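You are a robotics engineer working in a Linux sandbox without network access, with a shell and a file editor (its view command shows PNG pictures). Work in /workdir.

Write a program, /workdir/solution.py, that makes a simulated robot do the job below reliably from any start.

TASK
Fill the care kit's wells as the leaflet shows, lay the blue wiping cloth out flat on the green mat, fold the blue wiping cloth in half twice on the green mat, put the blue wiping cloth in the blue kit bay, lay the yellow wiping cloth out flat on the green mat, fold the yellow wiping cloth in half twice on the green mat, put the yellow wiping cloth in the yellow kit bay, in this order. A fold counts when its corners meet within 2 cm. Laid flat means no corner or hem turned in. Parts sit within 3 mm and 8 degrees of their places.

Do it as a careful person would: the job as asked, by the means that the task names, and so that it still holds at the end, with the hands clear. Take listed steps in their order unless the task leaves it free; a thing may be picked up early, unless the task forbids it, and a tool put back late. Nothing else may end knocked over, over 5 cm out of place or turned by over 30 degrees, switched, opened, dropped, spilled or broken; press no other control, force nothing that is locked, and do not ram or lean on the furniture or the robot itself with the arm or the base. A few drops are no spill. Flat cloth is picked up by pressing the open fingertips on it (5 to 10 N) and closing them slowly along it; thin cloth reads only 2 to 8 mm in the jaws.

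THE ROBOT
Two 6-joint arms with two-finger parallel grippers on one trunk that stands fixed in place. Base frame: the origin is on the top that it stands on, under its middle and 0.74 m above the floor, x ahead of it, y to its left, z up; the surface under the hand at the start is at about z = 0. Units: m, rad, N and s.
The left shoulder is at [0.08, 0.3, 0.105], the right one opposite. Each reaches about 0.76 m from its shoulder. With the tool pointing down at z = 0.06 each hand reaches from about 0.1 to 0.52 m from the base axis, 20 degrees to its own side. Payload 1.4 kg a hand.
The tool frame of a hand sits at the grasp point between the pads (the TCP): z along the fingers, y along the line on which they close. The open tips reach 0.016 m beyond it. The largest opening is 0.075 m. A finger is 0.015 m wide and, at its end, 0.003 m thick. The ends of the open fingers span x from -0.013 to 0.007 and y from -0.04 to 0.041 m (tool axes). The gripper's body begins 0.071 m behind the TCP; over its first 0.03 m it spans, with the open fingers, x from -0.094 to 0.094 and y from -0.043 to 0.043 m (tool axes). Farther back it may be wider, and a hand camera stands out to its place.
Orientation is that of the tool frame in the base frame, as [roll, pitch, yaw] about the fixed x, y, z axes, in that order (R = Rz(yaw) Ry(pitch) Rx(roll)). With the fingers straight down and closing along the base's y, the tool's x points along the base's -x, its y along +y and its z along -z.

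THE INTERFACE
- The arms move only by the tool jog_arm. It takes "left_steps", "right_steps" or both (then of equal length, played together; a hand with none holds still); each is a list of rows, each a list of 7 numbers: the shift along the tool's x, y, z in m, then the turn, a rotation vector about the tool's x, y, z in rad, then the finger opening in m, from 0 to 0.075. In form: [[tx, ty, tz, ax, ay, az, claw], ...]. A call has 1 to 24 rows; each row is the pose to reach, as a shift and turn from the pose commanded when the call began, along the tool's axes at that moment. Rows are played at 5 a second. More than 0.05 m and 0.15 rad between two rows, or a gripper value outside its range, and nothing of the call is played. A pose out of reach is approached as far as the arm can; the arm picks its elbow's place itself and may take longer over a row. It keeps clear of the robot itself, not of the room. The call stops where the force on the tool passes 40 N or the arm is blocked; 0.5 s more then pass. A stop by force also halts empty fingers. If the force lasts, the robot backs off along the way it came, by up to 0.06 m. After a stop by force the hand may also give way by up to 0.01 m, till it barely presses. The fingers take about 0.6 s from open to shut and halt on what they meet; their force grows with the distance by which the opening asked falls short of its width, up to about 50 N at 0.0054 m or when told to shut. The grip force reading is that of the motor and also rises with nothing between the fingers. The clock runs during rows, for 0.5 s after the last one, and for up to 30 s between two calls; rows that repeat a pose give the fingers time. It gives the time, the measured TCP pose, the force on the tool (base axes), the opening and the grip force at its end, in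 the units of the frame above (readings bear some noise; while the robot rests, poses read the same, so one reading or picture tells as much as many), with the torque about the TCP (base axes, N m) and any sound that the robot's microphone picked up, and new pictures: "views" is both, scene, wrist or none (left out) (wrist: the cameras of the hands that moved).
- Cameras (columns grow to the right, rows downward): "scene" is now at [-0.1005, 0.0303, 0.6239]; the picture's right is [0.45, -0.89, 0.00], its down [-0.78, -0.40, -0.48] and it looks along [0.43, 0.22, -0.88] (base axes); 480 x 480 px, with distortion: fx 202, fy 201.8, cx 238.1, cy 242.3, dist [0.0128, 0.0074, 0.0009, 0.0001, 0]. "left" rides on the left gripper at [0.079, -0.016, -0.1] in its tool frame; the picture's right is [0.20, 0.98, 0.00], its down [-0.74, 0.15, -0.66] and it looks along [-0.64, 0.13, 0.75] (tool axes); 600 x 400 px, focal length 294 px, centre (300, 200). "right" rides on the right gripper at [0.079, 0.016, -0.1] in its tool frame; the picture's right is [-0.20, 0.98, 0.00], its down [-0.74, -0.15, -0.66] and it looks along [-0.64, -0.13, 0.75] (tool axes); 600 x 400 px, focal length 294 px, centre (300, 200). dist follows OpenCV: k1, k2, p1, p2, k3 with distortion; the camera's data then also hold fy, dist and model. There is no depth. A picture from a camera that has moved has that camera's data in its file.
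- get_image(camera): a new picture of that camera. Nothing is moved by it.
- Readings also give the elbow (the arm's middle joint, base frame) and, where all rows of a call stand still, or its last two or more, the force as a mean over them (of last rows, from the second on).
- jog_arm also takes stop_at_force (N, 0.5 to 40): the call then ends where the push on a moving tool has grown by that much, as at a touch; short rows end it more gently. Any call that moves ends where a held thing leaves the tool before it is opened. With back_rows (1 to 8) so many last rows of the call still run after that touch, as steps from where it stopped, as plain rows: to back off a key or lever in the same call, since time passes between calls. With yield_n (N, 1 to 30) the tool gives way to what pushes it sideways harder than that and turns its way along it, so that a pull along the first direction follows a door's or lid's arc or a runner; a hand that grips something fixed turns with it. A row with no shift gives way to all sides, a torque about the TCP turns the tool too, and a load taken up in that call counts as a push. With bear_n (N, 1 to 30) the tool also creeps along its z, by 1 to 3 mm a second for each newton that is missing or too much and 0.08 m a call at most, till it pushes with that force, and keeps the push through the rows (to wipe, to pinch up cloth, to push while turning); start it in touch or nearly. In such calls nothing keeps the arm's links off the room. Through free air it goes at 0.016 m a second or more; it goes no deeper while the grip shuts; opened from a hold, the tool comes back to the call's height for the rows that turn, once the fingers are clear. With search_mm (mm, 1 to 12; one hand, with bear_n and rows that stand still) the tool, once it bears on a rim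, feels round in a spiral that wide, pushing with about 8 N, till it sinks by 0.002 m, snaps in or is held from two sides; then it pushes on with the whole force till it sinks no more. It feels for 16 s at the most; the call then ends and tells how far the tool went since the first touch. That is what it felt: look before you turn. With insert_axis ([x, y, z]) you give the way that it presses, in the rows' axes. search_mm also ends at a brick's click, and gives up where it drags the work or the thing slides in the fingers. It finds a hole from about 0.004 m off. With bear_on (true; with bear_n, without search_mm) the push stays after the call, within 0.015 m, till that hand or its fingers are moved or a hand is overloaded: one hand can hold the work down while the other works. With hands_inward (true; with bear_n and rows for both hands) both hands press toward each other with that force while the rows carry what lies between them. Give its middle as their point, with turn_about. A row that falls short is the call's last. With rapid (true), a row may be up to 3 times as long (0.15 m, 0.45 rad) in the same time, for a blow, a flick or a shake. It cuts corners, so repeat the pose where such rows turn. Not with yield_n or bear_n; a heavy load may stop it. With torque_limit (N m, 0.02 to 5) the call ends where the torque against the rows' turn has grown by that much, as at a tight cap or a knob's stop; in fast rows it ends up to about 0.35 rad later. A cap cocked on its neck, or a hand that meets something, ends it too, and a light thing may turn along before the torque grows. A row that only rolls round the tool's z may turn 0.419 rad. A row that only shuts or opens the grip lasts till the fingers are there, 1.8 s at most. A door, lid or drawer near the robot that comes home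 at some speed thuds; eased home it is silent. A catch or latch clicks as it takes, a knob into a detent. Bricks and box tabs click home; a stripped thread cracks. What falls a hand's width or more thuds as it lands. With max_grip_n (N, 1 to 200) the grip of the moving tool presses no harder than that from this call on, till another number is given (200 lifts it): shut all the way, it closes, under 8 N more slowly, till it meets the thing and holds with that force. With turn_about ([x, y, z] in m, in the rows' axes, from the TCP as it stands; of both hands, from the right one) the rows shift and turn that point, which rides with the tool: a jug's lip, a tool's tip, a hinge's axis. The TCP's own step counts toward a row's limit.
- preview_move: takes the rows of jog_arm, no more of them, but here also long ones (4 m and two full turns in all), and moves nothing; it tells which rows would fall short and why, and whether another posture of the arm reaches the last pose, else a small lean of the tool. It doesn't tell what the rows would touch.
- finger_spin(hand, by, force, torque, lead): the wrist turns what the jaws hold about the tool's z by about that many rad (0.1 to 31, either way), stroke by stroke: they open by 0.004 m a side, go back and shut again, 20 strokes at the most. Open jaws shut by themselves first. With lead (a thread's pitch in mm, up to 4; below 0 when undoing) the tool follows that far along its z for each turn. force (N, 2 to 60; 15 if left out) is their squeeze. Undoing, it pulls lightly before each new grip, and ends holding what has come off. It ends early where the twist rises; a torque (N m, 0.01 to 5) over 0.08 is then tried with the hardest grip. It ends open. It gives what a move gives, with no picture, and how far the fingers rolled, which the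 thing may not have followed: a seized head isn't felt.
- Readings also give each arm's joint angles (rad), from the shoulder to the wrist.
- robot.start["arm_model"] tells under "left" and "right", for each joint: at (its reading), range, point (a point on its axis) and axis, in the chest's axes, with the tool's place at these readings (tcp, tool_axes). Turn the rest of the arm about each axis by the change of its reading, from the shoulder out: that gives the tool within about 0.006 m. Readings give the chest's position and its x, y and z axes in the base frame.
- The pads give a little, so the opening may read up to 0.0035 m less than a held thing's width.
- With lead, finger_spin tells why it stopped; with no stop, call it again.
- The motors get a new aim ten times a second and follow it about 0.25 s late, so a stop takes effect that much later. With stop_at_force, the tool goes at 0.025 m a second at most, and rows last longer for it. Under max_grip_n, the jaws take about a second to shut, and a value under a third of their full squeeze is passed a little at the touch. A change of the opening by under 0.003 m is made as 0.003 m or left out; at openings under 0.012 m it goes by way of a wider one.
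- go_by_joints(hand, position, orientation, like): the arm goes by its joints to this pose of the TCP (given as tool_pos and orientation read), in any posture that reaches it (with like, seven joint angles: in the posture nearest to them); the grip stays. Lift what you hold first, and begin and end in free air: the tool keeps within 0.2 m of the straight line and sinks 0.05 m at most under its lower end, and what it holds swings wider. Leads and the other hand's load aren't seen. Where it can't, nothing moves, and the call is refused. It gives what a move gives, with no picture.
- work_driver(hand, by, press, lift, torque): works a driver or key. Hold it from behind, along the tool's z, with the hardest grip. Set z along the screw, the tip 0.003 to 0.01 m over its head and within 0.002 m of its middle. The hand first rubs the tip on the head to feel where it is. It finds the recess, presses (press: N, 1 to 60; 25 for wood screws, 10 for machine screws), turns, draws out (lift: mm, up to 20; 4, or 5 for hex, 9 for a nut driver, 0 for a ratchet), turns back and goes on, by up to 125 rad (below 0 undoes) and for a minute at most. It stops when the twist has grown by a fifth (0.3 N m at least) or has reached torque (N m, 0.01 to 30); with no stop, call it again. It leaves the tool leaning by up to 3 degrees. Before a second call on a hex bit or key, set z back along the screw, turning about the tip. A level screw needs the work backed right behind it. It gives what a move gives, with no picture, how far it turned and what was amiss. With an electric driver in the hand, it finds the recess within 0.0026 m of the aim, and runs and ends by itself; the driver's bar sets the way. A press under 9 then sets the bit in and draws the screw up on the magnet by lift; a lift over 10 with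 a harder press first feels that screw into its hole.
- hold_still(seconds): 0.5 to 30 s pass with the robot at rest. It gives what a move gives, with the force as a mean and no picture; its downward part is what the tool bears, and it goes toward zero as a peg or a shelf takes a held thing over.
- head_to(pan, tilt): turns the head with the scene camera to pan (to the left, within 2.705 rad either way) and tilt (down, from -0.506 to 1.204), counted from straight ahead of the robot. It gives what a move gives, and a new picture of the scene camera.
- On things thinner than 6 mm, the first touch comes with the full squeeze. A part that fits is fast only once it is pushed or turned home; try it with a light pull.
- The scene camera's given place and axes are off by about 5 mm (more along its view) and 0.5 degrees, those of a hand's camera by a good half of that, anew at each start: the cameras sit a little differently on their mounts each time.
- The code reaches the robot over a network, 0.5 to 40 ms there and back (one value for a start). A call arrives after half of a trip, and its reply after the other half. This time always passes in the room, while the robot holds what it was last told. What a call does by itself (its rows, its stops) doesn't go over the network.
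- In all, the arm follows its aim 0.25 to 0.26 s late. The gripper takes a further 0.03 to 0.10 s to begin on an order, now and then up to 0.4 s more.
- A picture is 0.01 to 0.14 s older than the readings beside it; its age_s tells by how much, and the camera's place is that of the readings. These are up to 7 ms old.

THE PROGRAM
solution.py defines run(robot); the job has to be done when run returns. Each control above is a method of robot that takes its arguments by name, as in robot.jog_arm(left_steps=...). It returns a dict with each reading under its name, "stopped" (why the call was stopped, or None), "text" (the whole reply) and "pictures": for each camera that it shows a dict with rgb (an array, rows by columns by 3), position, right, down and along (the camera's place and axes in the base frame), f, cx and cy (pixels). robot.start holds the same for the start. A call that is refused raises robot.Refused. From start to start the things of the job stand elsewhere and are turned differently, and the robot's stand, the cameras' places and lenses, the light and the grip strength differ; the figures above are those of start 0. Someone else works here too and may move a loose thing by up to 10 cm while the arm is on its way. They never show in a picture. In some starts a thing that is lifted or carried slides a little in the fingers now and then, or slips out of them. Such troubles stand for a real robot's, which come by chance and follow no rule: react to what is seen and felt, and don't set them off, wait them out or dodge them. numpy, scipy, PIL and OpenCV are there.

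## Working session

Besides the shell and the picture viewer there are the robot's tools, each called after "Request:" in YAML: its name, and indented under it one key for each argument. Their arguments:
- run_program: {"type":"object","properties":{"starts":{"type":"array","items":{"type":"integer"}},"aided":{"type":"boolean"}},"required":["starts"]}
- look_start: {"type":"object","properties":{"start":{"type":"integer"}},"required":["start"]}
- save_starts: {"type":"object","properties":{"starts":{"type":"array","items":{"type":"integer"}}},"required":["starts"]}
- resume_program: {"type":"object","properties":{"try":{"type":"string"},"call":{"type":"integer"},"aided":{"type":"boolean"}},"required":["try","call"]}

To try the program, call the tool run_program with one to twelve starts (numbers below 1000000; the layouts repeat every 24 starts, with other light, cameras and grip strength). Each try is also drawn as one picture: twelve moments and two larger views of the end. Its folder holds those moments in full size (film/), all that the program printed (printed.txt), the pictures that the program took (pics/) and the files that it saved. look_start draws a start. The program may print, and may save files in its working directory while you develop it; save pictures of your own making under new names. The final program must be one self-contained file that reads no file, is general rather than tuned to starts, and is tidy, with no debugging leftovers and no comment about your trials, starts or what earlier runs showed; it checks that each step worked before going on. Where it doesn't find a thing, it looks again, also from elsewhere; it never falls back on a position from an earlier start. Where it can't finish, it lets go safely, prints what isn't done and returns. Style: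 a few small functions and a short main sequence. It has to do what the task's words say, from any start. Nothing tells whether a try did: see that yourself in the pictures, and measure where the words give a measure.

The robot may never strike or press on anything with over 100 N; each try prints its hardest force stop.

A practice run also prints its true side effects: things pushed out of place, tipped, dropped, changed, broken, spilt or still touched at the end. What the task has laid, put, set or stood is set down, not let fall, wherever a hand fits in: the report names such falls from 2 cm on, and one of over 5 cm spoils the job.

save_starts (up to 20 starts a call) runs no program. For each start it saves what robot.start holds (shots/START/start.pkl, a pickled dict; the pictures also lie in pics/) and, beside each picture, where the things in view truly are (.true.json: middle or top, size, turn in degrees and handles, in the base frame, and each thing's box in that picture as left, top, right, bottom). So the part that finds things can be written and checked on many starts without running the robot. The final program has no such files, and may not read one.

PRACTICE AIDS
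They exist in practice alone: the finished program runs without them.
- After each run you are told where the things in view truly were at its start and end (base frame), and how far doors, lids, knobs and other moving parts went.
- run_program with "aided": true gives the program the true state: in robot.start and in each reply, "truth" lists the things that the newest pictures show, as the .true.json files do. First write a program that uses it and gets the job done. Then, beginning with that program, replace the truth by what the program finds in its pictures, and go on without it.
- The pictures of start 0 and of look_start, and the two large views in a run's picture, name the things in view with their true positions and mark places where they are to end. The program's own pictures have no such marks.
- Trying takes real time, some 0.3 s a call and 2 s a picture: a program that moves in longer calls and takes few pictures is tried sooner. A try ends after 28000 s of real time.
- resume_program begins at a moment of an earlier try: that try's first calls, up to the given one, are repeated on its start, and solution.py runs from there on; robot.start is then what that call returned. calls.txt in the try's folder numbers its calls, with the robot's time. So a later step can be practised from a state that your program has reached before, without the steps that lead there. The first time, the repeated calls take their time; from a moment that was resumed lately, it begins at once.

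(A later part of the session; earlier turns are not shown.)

```bash
cd /workdir && wc -l src/*.py && ls dev runs | head -150
```

```text
  452 src/cloth.py
  561 src/core.py
    8 src/main.py
  329 src/parts.py
 1350 total
dev:
build.sh
cal0.py
cal1.py
cal2.py
crops.py
dry.py
e1.py
e2.py
e3.py
e4.py
firsts.py
folds.py
kin0.py
lay0.py
lay1.py
log.py
log_cloth.py
log_parts.py
m_body.py
m_c1.py
m_c10.py
m_c11.py
m_c12.py
m_c13.py
m_c2.py
m_c3.py
m_c4.py
m_c5.py
m_c6.py
m_c7.py
m_c8.py
m_c9.py
m_d1.py
m_d2.py
m_dry.py
m_f1.py
m_g1.py
m_stiff.py
mont.py
moves.py
new.sh
off.py
outl.py
pics.py
plays.py
pv.py
quiet.py
see.sh
spreads.py
tex.py
tex2.py
tips.py
tops.sh
viz.py

runs:
003_start0
004_start0
005_start0
005_start13
005_start2
006_start8
007_start0
007_start2
008_start2
009_start2
009_start5
010_start0
010_start1
010_start3
010_start4
010_start6
010_start7
011_start1
012_start1
013_start1
014_start1
015_start1
016_start1
017_start1
018_start1
019_start1
020_start1
021_start1
022_start1
023_start1
024_start1
025_start1
026_start1
027_start1
028_start1
029_start1
030_start1
031_start1
032_start1
033_start1
034_start1
035_start1
036_start1
037_start1
038_start1
039_start1
040_start0
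040_start1
040_start11
040_start2
040_start4
040_start5
040_start8
040_start9
041_start9
042_start9
043_start9
044_start9
045_start9
046_start9
047_start9
048_start24
048_start25
048_start26
048_start27
048_start28
048_start29
048_start30
048_start31
048_start32
048_start33
048_start34
048_start35
049_start9
050_start9
051_start9
052_start9
053_start9
054_start9
055_start0
055_start1
```

```bash
cd /workdir && cat src/core.py
```

```text
"""Fills the care kit's wells, then spreads, folds and stows the two wiping cloths."""
import contextlib
import itertools
from collections import namedtuple

import cv2
import numpy as np
from scipy import ndimage
from scipy.interpolate import CubicHermiteSpline
from scipy.spatial import KDTree
from scipy.spatial.transform import Rotation

UP = np.array([0.0, 0.0, 1.0])
OPEN = 0.075
TIP = np.array([-0.003, 0.0, 0.016])
MAT_HALF, MAT_TOP = 0.185, 0.002

# The tray's frame lies midway between its bays: x towards the blue bay, y towards the wells.
TRAY_BOX, TRAY_TOP, TRAY_FLOOR = (-0.196, 0.196, -0.0985, 0.1825), 0.024, 0.0045
BAY_HALF, PAD_HALF, WELL_ROW, WELL_PLAY = 0.095, 0.091, 0.142, 0.0008
HIDDEN, SHADE, BLACK, WHITE, RED, ORANGE, YELLOW, GREEN, DEEP_GREEN, BLUE, PURPLE = range(11)
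BAY_X = {BLUE: 0.097, YELLOW: -0.097}

# The parts in the leaflet's order. A band is (foot, top, half length, half width, colour).
Part = namedtuple("Part", "name well_x round grip_z bands")
PARTS = (
    Part("cleaner bottle", -0.1627, True, 0.058, ((0, .033, .021, .021, BLUE), (.033, .074, .021, .021, WHITE),
                                                  (.074, .082, .021, .021, BLUE), (.094, .110, .011, .011, WHITE))),
    Part("defoamer bottle", -0.1038, True, 0.040, ((0, .023, .016, .016, ORANGE), (.023, .054, .016, .016, WHITE),
                                                   (.054, .061, .016, .016, ORANGE), (.070, .085, .010, .010, BLACK))),
    Part("test strip tube", -0.0528, True, 0.050, ((0, .029, .013, .013, YELLOW), (.029, .056, .013, .013, WHITE),
                                                   (.056, .062, .013, .013, YELLOW), (.062, .074, .014, .014, WHITE))),
    Part("grease pot", 0.0063, True, 0.022, ((0, .033, .023, .023, WHITE), (.033, .044, .024, .024, RED))),
    Part("drain stopper", 0.0712, True, 0.022, ((0, .027, .018, .018, BLACK), (.027, .040, .0203, .0203, BLACK))),
    Part("fuse case", 0.1242, False, 0.024, ((0, .036, .022, .011, PURPLE), (.036, .046, .023, .012, PURPLE))),
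    Part("hand brush", 0.1722, False, 0.019, ((0, .028, .028, .015, DEEP_GREEN), (.028, .044, .025, .012, WHITE))),
)


class Trouble(Exception):
    """A step did not come out as it should."""


# ---------------------------------------------------------------- geometry

def frame(shift=(0, 0, 0), turn=(0, 0, 0)):
    """Homogeneous transforms from shifts and rotation vectors; both may be stacks."""
    shift, turn = np.broadcast_arrays(np.asarray(shift, float), np.asarray(turn, float))
    out = np.zeros(shift.shape[:-1] + (4, 4))
    out[..., :3, :3] = Rotation.from_rotvec(turn.reshape(-1, 3).copy()).as_matrix().reshape(turn.shape + (3,))
    out[..., :3, 3], out[..., 3, 3] = shift, 1
    return out


def level(x, y, yaw=0.0, z=0.0):
    return frame((x, y, z), (0, 0, yaw))


def apply(pose, points):
    return np.asarray(points) @ np.swapaxes(pose[..., :3, :3], -1, -2) + (
        pose[..., :3, 3] if np.ndim(points) == 1 else pose[..., None, :3, 3])


def turn_of(pose):
    return Rotation.from_matrix(pose[..., :3, :3]).as_rotvec()


def raised(pose, by):
    return frame(UP * by) @ pose


def heading(vector):
    return np.arctan2(vector[..., 1], vector[..., 0])


def ahead(yaw):
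    return np.stack([np.cos(yaw), np.sin(yaw), np.zeros_like(yaw)], -1)


def wrap(angle, period=2 * np.pi):
    return (angle + period / 2) % period - period / 2


def norm(vector):
    return np.linalg.norm(vector, axis=-1)


def unit(vector):
    return vector / (norm(vector)[..., None] + 1e-12)


def hand_pose(tip, yaw, tilt=0.0, cant=0.0):
    """The tool with its fingertips at `tip` and its camera facing `yaw`. The fingers point that way by `tilt`,
    and to the right of it by `cant`."""
    yaw, tilt, cant = (np.asarray(angle, float)[..., None] for angle in (yaw, tilt, cant))
    return frame(tip, yaw * UP) @ frame(turn=cant * [-1, 0, 0]) @ frame(turn=(np.pi - tilt) * [0, 1, 0]) @ frame(-TIP)


def tip_of(pose):
    return apply(pose, TIP)


def between(first, last, count=8):
    """`count` poses on the straight way from `first` (left out) to `last`."""
    share = np.arange(1, count + 1)[:, None] / count
    step = np.linalg.inv(first) @ last
    return first @ frame(share * step[:3, 3], share * turn_of(step))


# ---------------------------------------------------------------- arms

class Arm:
    """One arm's kinematics, as read and as corrected by the errors that the pictures reveal."""
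    JOINTS = [0, 1, 3, 4, 5, 6]
    STIFFNESS = np.array([80, 80, 80, 10, 10, 10])
    # Joint zeros, sag, backlash, the base's place and the camera's mount.
    ERROR_SPREAD = np.r_[.008, .012, .015, .03, .03, .03, [.015] * 3, [.05] * 3, [.002] * 6,
                         [.003] * 3, .006, .015, .004, [.003] * 3, [.005] * 3]

    def __init__(self, side, start, errors):
        self.side, self.errors = side, errors
        model, chest = start["arm_model"][side], np.array(start["chest position"])
        self.at, self.limits, self.axes = (np.array(model[key])[self.JOINTS] for key in ("at", "range", "axis"))
        self.points = np.array(model["point"])[self.JOINTS] + chest
        self.tool = frame(model["tcp"] + chest, Rotation.from_matrix(np.transpose(model["tool_axes"])).as_rotvec())
        self.base = self.points[0] * [1, 1, 0]
        self.straighten()
        self.read(start)
        self.mount = np.linalg.inv(self.chain(self.q)[-1] @ self.tool) @ camera_pose(start["pictures"][side])
        self.command, self.goal, self.grip = self.q, self.q, OPEN

    def straighten(self):
        """Restates the model with the arm pointing ahead and the wrist in its plane, as `inverse` needs it."""
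        straight = np.r_[0, self.at[1:4], self.limits[4].mean(), 0]
        links = self.chain(straight)
        self.points = np.array([apply(link, point) for link, point in zip(links, self.points)])
        self.axes = np.array([link[:3, :3] @ axis for link, axis in zip(links, self.axes)])
        self.at, self.tool = straight, links[-1] @ self.tool
        self.wrist = self.points[5] + self.axes[5] * ((self.points[4] - self.points[5]) @ self.axes[5])

    def read(self, reply):
        self.q = np.array(reply[self.side + "_joint angles"])[self.JOINTS]
        self.width = reply[self.side + "_gripper_width"]

    def chain(self, q):
        turns = frame(self.points, (q - self.at)[..., None] * self.axes) @ frame(-self.points)
        return list(itertools.accumulate(np.moveaxis(turns, -3, 0), np.matmul))

    def inverse(self, pose):
        """Joint angles for poses as read; NaN where the arm is too short."""
        wrist = apply(pose @ np.linalg.inv(self.tool), self.wrist) - self.base
        swing = heading(wrist)
        rest = (np.linalg.inv(frame(turn=swing[..., None] * UP) @ self.tool) @ pose)[..., :3, :3]
        pitch = np.arctan2(rest[..., 0, 2], rest[..., 2, 2])
        yaw, roll = np.arcsin(-rest[..., 1, 2].clip(-1, 1)), np.arctan2(rest[..., 1, 0], rest[..., 1, 1])
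        knots = (np.vstack([self.points[1:4], self.wrist]) - self.base) @ [1, 0, 1j]
        upper, fore, hand = np.diff(knots)
        span = norm(wrist[..., :2]) + 1j * wrist[..., 2] - hand * np.exp(-1j * pitch) - knots[0]
        with np.errstate(invalid="ignore"):
            bend = np.arccos((abs(upper) ** 2 + abs(span) ** 2 - abs(fore) ** 2) / (2 * abs(upper) * abs(span)))
            elbow = abs(upper) * np.exp(1j * (np.angle(span) + bend))
            first, second = np.angle(upper / elbow), np.angle(fore / (span - elbow))
        signs = np.sign([self.axes[0, 2], 1, 1, 1, self.axes[4] @ self.tool[:3, 0], self.axes[5] @ self.tool[:3, 2]])
        return self.at + signs * np.stack([swing, first, second - first, pitch - second, yaw, roll], -1)

    def levers(self, q, spot, force):
        """The joints' torques that make this spot of the hand push with that force."""
        links = self.chain(q)
        return np.stack([np.cross(link[..., :3, :3] @ axis, apply(links[-1], spot) - apply(link, point)) @ force
                         for link, point, axis in zip(links, self.points, self.axes)], -1)

    def windup(self, force):
        """How far the soft joints have to be sent beyond their goal for the fingertips to push with this force."""
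        return self.levers(self.goal, apply(self.tool, TIP), force) / self.STIFFNESS

    def true_pose(self, q, errors=None, lag=0.0):
        zero, sag, backlash, base, _ = np.split(self.errors if errors is None else errors, 5, -1)
        levers = self.levers(q, self.wrist + 0.06 * self.tool[:3, 2], -UP)
        bent = self.chain(q + zero + sag * levers + backlash * np.tanh(lag / 0.002))[-1] @ self.tool
        return frame(self.base + base[..., :3], base[..., 3:]) @ frame(-self.base) @ bent

    def camera(self, errors):
        mount = frame(errors[..., 24:27], errors[..., 27:30])
        return self.true_pose(self.q, errors, self.command - self.q) @ self.mount @ mount

    @property
    def pose(self):
        """Where the tool truly is."""
        return self.true_pose(self.q, lag=self.command - self.q)

    @property
    def aim(self):
        """Where the tool was last sent."""
        return self.true_pose(self.goal)

    def solve(self, pose):
        """Joint angles that truly bring the tool to these poses."""
        q = self.inverse(pose)
        for _ in range(3):
            near = np.where(np.isnan(q), self.at, q)
            q = self.inverse(self.chain(near)[-1] @ self.tool @ np.linalg.inv(self.true_pose(near)) @ pose)
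        return q

    def room(self, pose):
        """How far (rad) the joints stay from their ends at these poses; below zero where they are out of reach."""
        q = self.solve(pose)
        return np.nan_to_num(np.minimum(q - self.limits[:, 0] - [0, 0, .2, 0, .2, 0],
                                        self.limits[:, 1] - q - [0, 0, .2, 0, .2, 0]).min(-1), nan=-9.0)

    def unwound(self, pose, room):
        """These poses, turned about the fingers as far as the wrist's roll needs."""
        for _ in range(2):
            roll = self.inverse(pose)[..., 5]
            pose = pose @ frame(TIP, (roll.clip(*self.limits[5] + [room, -room]) - roll)[..., None]
                                * (self.axes[5] @ self.tool[:3, :3])) @ frame(-TIP)
        return pose

    def leaned(self, pose, room=0.04):
        """These poses, with the fingers leaning in or out about their tips as far as the joints need."""
        tip = tip_of(pose)
        leans = np.multiply.outer(np.radians(sorted(range(-40, 100), key=abs)), unit(np.cross(tip - self.base, UP)))
        poses = self.unwound(frame(tip, leans) @ frame(-tip) @ pose, room + 0.07)
        fits = self.room(poses) > room
        if not fits.any(0).all():
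            raise Trouble(f"the {self.side} hand does not reach {tip[~fits.any(0)][0].round(2)}")
        return np.take_along_axis(poses, fits.argmax(0)[None, ..., None, None], 0)[0]

    def rows(self, path, grips):
        steps = np.linalg.inv(self.chain(self.command)[-1] @ self.tool) @ self.chain(path)[-1] @ self.tool
        return np.c_[steps[:, :3, 3], turn_of(steps), np.clip(grips, 0, OPEN)].tolist()


# ---------------------------------------------------------------- pictures

def camera_pose(picture):
    axes = np.transpose([picture["right"], picture["down"], picture["along"]])
    return frame(picture["position"], Rotation.from_matrix(axes).as_rotvec())


def colour_labels(rgb):
    hue, saturation, value = cv2.split(cv2.cvtColor(rgb / np.float32(255), cv2.COLOR_RGB2HSV))
    by_hue = np.array([RED, ORANGE, YELLOW, GREEN, BLUE, PURPLE, RED], np.uint8)
    labels = by_hue[np.digitize(hue, [9, 33, 75, 180, 238, 310])]
    plain = (saturation < np.where(labels == BLUE, 0.42, 0.3)) | (saturation * value < np.where(labels == BLUE, .13, .08))
    labels[plain] = np.where(value[plain] < 0.43, BLACK, WHITE)
    if (labels == GREEN).sum() > 2000:
        labels[(labels == GREEN) & (saturation > np.percentile(saturation[labels == GREEN], 30) + 0.15)] = DEEP_GREEN
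    return labels


def finger_corners(width, side):
    """The corners of one finger in the tool's frame."""
    ends = (((-0.008, 0.002), 0.003, 0.016), ((-0.075, 0.010), 0.026, -0.062), ((-0.09, 0.008), 0.022, -0.085))
    return np.array([(x, side * (width / 2 + y), z) for xs, thick, z in ends for x in xs for y in (0, thick)])


class View:
    """A picture with its colours labelled and its camera's true pose."""

    def __init__(self, picture, arm=None):
        self.focal = np.array([picture["f"], picture.get("fy", picture["f"])])
        self.centre = np.array([picture["cx"], picture["cy"]]) - 0.5
        self.pose, rgb = camera_pose(picture), np.ascontiguousarray(picture["rgb"])
        if "dist" in picture:
            matrix = np.vstack([np.c_[np.diag(self.focal), self.centre], [0, 0, 1]])
            rgb = cv2.undistort(rgb, matrix, np.array(picture["dist"], float))
        self.rgb = cv2.GaussianBlur(rgb.astype(np.float32), (0, 0), 0.7)
        self.labels = colour_labels(self.rgb)
        if arm:
            self.hide_hand(self.pose @ np.linalg.inv(arm.mount @ frame(arm.errors[24:27], arm.errors[27:])), arm.width)

    def hide_hand(self, tool, width):
        near = np.zeros(self.labels.shape, np.uint8)
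        near[int(0.8 * len(near)):] = 1
        for side in (-1, 1):
            outline = self.project(apply(tool, finger_corners(width, side)))
            cv2.fillConvexPoly(near, cv2.convexHull(outline.astype(np.int32)), 1)
        dark = (self.labels == BLACK) & (cv2.dilate(near, np.ones((21, 21))) > 0)
        self.labels[dark | (cv2.erode(near, np.ones((13, 13))) > 0)] = HIDDEN

    @property
    def eye(self):
        return self.pose[:3, 3]

    def project(self, points, pose=None):
        local = apply(np.linalg.inv(self.pose if pose is None else pose), points)
        return (local[..., :2] / np.maximum(local[..., 2:], 1e-4) * self.focal + self.centre).clip(-9999, 9999)

    def ground(self, pixels, height):
        """Where the rays through these pixels meet the level `height`."""
        flat = (np.asarray(pixels, float) - self.centre) / self.focal
        rays = np.concatenate([flat, np.ones_like(flat[..., :1])], -1) @ self.pose[:3, :3].T
        return self.eye + rays * (height - self.eye[2]) / np.minimum(rays[..., 2:], -1e-3)

    def label_at(self, pixels):
        column, row = np.moveaxis(np.rint(pixels).astype(int), -1, 0)
        rows, columns = self.labels.shape
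        inside = (column >= 0) & (column < columns) & (row >= 0) & (row < rows)
        return np.where(inside, self.labels[row.clip(0, rows - 1), column.clip(0, columns - 1)], HIDDEN)

    def edges(self, points, tangents, outward, colours, reach):
        """Seeks each model point's edge within `reach` pixels. SHADE stands for an edge that is darker inside.

        Gives which edges were found, their pixels and their normals."""
        pixels = self.project(points)
        normals = unit((self.project(points + 1e-4 * tangents) - pixels) @ [[0, 1], [-1, 0]])
        normals *= np.sign(((self.project(points + 1e-4 * outward) - pixels) * normals).sum(1))[:, None]
        offsets = np.arange(-np.ceil(reach) - 3, np.ceil(reach) + 3.1, 0.5)
        track = (pixels[:, None] + normals[:, None] * offsets[:, None]).astype(np.float32)
        rgb, labels = cv2.remap(self.rgb, track, None, cv2.INTER_LINEAR), self.label_at(track)
        change, inner, outer, own = rgb[:, 7:-5] - rgb[:, 5:-7], labels[:, :-12], labels[:, 12:], colours[:, None]
        strength = np.where(own == SHADE, change.mean(2), np.abs(change) @ [0.3, 0.5, 0.2])
        fits = np.where(own == SHADE, np.maximum(inner, outer) <= WHITE,
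                        (inner == own) & ((outer != own) | (own == DEEP_GREEN)))
        fits &= (np.minimum(inner, outer) != HIDDEN) & (strength >= ndimage.maximum_filter1d(strength, 3).clip(4))
        best = np.where(fits, strength, 0)[:, 1:-1].argmax(1) + 1
        every = np.arange(len(points))
        before, peak, after = (strength[every, best + k] for k in (-1, 0, 1))
        offset = offsets[best + 6] + 0.25 * (before - after) / np.minimum(before - 2 * peak + after, -1e-6)
        found = fits[every, best]
        return found, (pixels + normals * offset[:, None])[found], normals[found]


def robust_step(slopes, misses, stiffness, drift, reach):
    """A change of parameters that removes the pixel misses, held back by a prior and deaf to outliers."""
    step = np.zeros(len(drift))
    for scale in reach * np.array([1, 0.5, 0.25, 0.15, 0.15]):
        weights = 1 / (1 + ((misses + slopes @ step) / scale) ** 2) ** 2 / max(1, reach / 4) ** 2
        certainty = stiffness + slopes.T @ (slopes * weights[:, None])
        step = -np.linalg.solve(certainty, slopes.T @ (weights * misses) + stiffness @ drift)
    return step, certainty


def box_outline(left, right, near, far, count):
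    """Points on a rectangle's sides, clear of its corners, and their outward directions."""
    outward = np.repeat(ahead(np.arange(4) * np.pi / 2).round(), count, 0)
    square = outward + np.cross(UP, outward) * np.tile(np.linspace(-0.85, 0.85, count), 4)[:, None]
    return square * [(right - left) / 2, (far - near) / 2, 0] + [(left + right) / 2, (near + far) / 2, 0], outward


def mat_edges(eye):
    points, outward = box_outline(-MAT_HALF, MAT_HALF, -MAT_HALF, MAT_HALF, 40)
    points[:, 2] = np.where(((eye - points) * outward).sum(1) < 0, MAT_TOP, 0)
    return points, outward, np.full(len(points), GREEN)


def tray_edges(eye):
    points, outward = box_outline(*TRAY_BOX, 30)
    points[:, 2] = np.where(((eye - points) * outward).sum(1) < 0, TRAY_TOP, 0)
    edges = [(points, outward, SHADE)]
    for colour, x in BAY_X.items():
        points, outward = box_outline(x - PAD_HALF, x + PAD_HALF, -PAD_HALF, PAD_HALF, 16)
        seen = ((eye - points) * outward).sum(1) < 0.1 * eye[2]
        edges.append((points[seen] + UP * TRAY_FLOOR, outward[seen], colour))
    for part in PARTS:
        along, across = np.add(part.bands[0][2:4], WELL_PLAY)
        ring = ahead(np.arange(20) * np.pi / 10)
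        points, outward = (ring * along, ring) if part.round else box_outline(-across, across, -along, along, 5)
        edges.append((points + [part.well_x, WELL_ROW, TRAY_TOP], outward, SHADE))
    points, outward, colours = zip(*edges)
    return np.vstack(points), np.vstack(outward), np.repeat(colours, [len(group) for group in points])


# ---------------------------------------------------------------- the robot at its table

class Rig:
    """Moves the arms and takes pictures. Each picture of the mat or the tray refines one joint estimate of
    their places and of the arms' and cameras' errors."""
    LEFT, RIGHT, SCENE, MAT, TRAY, SHOT = (slice(a, b) for a, b in itertools.pairwise((0, 30, 60, 66, 69, 72, 78)))
    SPREAD = np.r_[Arm.ERROR_SPREAD, Arm.ERROR_SPREAD, .006, .006, .012, [.01] * 3, [.02, .02, .06] * 2,
                   [.0007] * 3, [.003] * 3]

    def __init__(self, robot):
        self.robot = robot
        self.state, self.doubt = np.zeros(len(self.SPREAD)), np.diag(self.SPREAD ** 2)
        self.left = Arm("left", robot.start, self.state[self.LEFT])
        self.right = Arm("right", robot.start, self.state[self.RIGHT])
        self.arms = (self.left, self.right)

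    @property
    def mat(self):
        return level(*self.state[self.MAT])

    @property
    def tray(self):
        return level(*self.state[self.TRAY])

    def snap(self, arm=None):
        name = arm.side if arm else "scene"
        return View(self.robot.get_image(camera=name)["pictures"][name], arm)

    def look(self, arm=None):
        return self.register(self.snap(arm), arm)

    def register(self, view, arm):
        """Fits the edges of the mat and the tray to the view, and gives it back with its true pose."""
        given = view.pose

        def camera(state):
            scene, shot = state[..., self.SCENE], state[..., self.SHOT]
            pose = (arm.camera(state[..., self.LEFT if arm is self.left else self.RIGHT]) if arm
                    else given @ frame(scene[..., :3], scene[..., 3:]))
            return pose @ frame(shot[..., :3], shot[..., 3:])

        self.state[self.SHOT] = self.doubt[self.SHOT] = self.doubt[:, self.SHOT] = 0
        self.doubt[self.SHOT, self.SHOT] = np.diag(self.SPREAD[self.SHOT] ** 2)
        prior, stiffness = self.state.copy(), np.linalg.inv(self.doubt)
        for reach in (32, 16, 8, 4, 3, 2.5):
            states = self.state + 1e-6 * np.eye(len(prior) + 1, len(prior), -1)
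            cameras = camera(states)
            view.pose = cameras[0]
            misses = np.hstack([self.edge_misses(view, cameras, states[:, part], model, reach)
                                for part, model in ((self.MAT, mat_edges), (self.TRAY, tray_edges))])
            slopes = (misses[1:] - misses[0]).T / 1e-6
            expected = np.sqrt(((slopes @ self.doubt) * slopes).sum(1))
            likely = np.abs(misses[0] - slopes @ (self.state - prior)) < 3.5 * expected + 1
            step, certainty = robust_step(slopes[likely], misses[0, likely], stiffness, self.state - prior, reach)
            self.state += step
        self.doubt, view.pose = np.linalg.inv(certainty), camera(self.state)
        return view

    @staticmethod
    def edge_misses(view, cameras, places, model, reach):
        places = frame(places * [1, 1, 0], places * UP)
        local, outward, colours = model(apply(np.linalg.inv(places[0]), view.eye))
        if reach > 8:
            local, outward, colours = (values[colours != SHADE] for values in (local, outward, colours))
        outward = outward @ places[0, :3, :3].T
        found, pixels, normals = view.edges(apply(places[0], local), np.cross(UP, outward), outward, colours, reach)
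        return ((view.project(apply(places, local[found]), cameras) - pixels) * normals).sum(-1)

    def jog(self, **arguments):
        try:
            reply = self.robot.jog_arm(**arguments)
        except self.robot.Refused as refusal:
            raise Trouble(f"the robot refused a move: {refusal}") from refusal
        for arm in self.arms:
            arm.read(reply)
        return reply

    def rebase(self, arm):
        """Makes the measured pose the commanded one, after a move that the robot has cut short."""
        pose = arm.chain(arm.q)[-1] @ arm.tool
        with contextlib.suppress(self.robot.Refused):
            self.robot.go_by_joints(hand=arm.side, position=pose[:3, 3].tolist(),
                                    orientation=Rotation.from_matrix(pose[:3, :3]).as_euler("xyz").tolist())

    def play(self, paths, grips=None, trimmed=False, **options):
        """Plays joint paths, one for each arm that moves. `trimmed` keeps the correction that `settle` found."""
        count = len(next(iter(paths.values())))
        grips = {arm: np.broadcast_to((grips or {}).get(arm, arm.grip), count) for arm in paths}
        trims = {arm: (arm.command - arm.goal) * trimmed for arm in paths}
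        paths = {arm: np.clip(path, *(arm.limits + [0.005, -0.005]).T) for arm, path in paths.items()}
        for chunk in np.array_split(np.arange(count), -(-count // 24)):
            rows = {arm.side + "_steps": arm.rows(path[chunk] + trims[arm], grips[arm][chunk])
                    for arm, path in paths.items()}
            reply = self.jog(**rows, **options)
            short = "out of reach" in reply["text"]
            stopped = reply["stopped"] or short and "the robot cut a move short"
            for arm, path in paths.items():
                if short:
                    self.rebase(arm)
                arm.goal, arm.grip = arm.q if stopped else path[chunk[-1]], grips[arm][chunk[-1]]
                arm.command = arm.q if stopped else arm.goal + trims[arm]
            if stopped:
                raise Trouble(stopped)

    def follow(self, paths, speed=0.15, grips=None, rest=0, **options):
        """Plays finely spaced joint paths at this speed of the faster hand, then rests for so many rows."""
        if any(np.isnan(path).any() for path in paths.values()):
            raise Trouble("a move leads out of reach")
        tools = np.array([arm.chain(path)[-1] @ arm.tool for arm, path in paths.items()])
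        steps = np.linalg.inv(tools[:, :-1]) @ tools[:, 1:]
        turns = norm(turn_of(steps.reshape(-1, 4, 4))).reshape(len(paths), -1)
        clock = np.r_[0, np.cumsum(np.maximum(norm(steps[..., :3, 3]) * 5 / speed, turns / 0.13).max(0) + 1e-9)]
        ticks = np.r_[np.linspace(0, clock[-1], int(clock[-1]) + 2)[1:], [clock[-1]] * rest]
        self.play({arm: np.transpose([np.interp(ticks, clock, angles) for angles in path.T])
                   for arm, path in paths.items()}, grips, **options)

    def move(self, ways, room=None, **options):
        """Takes the hands in straight lines through their poses. With `room`, they lean wherever the reach needs it."""
        poses = {arm: np.concatenate([*map(between, [arm.aim, *way], way)]) for arm, way in ways.items()}
        self.follow({arm: np.vstack([arm.goal, arm.solve(way if room is None else arm.leaned(way, room))])
                     for arm, way in poses.items()}, **options)

    def swing(self, poses, grips=None):
        """Takes each arm to its pose by turning the joints evenly; for free air."""
        self.follow({arm: np.linspace(arm.command, arm.solve(pose), 30) for arm, pose in poses.items()}, 0.23, grips, 1)

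    def set_grip(self, arm, widths, **options):
        self.play({arm: np.tile(arm.goal, (len(widths), 1))}, {arm: widths}, trimmed=True, **options)

    def press(self, arms, force, sideways=0.0):
        """Has the fingertips bear straight down with this force, and push with the force `sideways` as well."""
        goals = {arm: arm.goal for arm in arms}
        self.play({arm: goal + [arm.windup(-force * UP / 2), arm.windup(sideways - force * UP)] for arm, goal in goals.items()})
        for arm, goal in goals.items():
            arm.goal = goal

    def settle(self, arm, pose):
        """Works the joints' friction and the load's sag off, until the fingertips are at the pose."""
        goal = arm.solve(pose)
        for _ in range(4):
            if norm(apply(arm.pose, TIP) - apply(pose, TIP)) < 0.0012:
                break
            self.play({arm: (arm.command + 0.7 * np.clip(goal - arm.q, -0.03, 0.03))[None]})
        arm.goal = goal

    def viewpoint(self, arm, eye, target):
        """A pose that shows `target` in the free part of the hand's picture, from `eye` or a little lower."""
        for drop in np.arange(0, 0.15, 0.02):
            place = np.asarray(eye) - UP * drop
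            sight = unit(np.asarray(target) - place)
            facing = Rotation.align_vectors([sight], [[0, -0.22, 1]])[0].as_rotvec()
            rolls = np.linspace(0, 2 * np.pi, 72, endpoint=False)[:, None] * sight
            poses = frame(place, rolls) @ frame(turn=facing) @ np.linalg.inv(arm.mount)
            poses = poses[arm.room(poses) > 0.04]
            if len(poses):
                return poses[np.abs(arm.solve(poses) - arm.goal).max(1).argmin()]
        raise Trouble(f"the {arm.side} camera cannot look at {np.round(target, 2)}")

    def look_from(self, arm, eye, target):
        self.swing({arm: self.viewpoint(arm, eye, target)}, {arm: OPEN})
        return self.look(arm)


def patches(view, colour, height):
    """The patches of one colour on the table, seen at that height, as (area, points), the largest first."""
    step = 0.004
    grid = np.stack(np.meshgrid(np.arange(0, 0.65, step), np.arange(-0.5, 0.95, step), [height]), -1)[:, :, 0]
    marks, count = ndimage.label(ndimage.binary_opening(view.label_at(view.project(grid)) == colour))
    found = [grid[marks == mark] for mark in range(1, count + 1)]
    return sorted(((len(points) * step ** 2, points) for points in found), key=lambda patch: -patch[0])


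def find_square(view, colour, side, fill):
    """The middle and the turn of a square patch of that colour and size, or None."""
    for area, points in patches(view, colour, MAT_TOP):
        middle, sides, angle = cv2.minAreaRect(points[:, :2].astype(np.float32))
        if np.abs(np.divide(sides, side) - 1).max() < 0.17 and area > fill * np.prod(sides):
            return np.r_[middle, wrap(np.radians(angle), np.pi / 2)]
    return None


def find_mat_and_tray(rig):
    """Finds both in the scene camera's picture, with the left arm turned out of its way."""
    rig.robot.head_to(pan=0.35, tilt=1.0)
    rig.move({arm: [arm.leaned(raised(arm.aim, 0.1))] for arm in rig.arms})
    squares = {}
    for swing in (-0.7, 0.9, -0.95, 0.5):
        rig.swing({rig.left: hand_pose(rig.left.base + 0.48 * ahead(swing) + 0.2 * UP, swing, 0.65)})
        view = rig.snap()
        for colour, side, fill in ((GREEN, 2 * MAT_HALF, 0.6), (BLUE, 2 * PAD_HALF, 0.7), (YELLOW, 2 * PAD_HALF, 0.7)):
            square = find_square(view, colour, side, fill)
            if square is not None:
                squares[colour] = square
        if len(squares) == 3 and abs(norm((squares[BLUE] - squares[YELLOW])[:2]) - 2 * BAY_X[BLUE]) < 0.03:
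            rig.state[rig.MAT] = squares[GREEN]
            rig.state[rig.TRAY] = *(squares[BLUE] + squares[YELLOW])[:2] / 2, heading(squares[BLUE] - squares[YELLOW])
            return rig.register(view, None)
    raise Trouble("the mat and the tray were not found")
```

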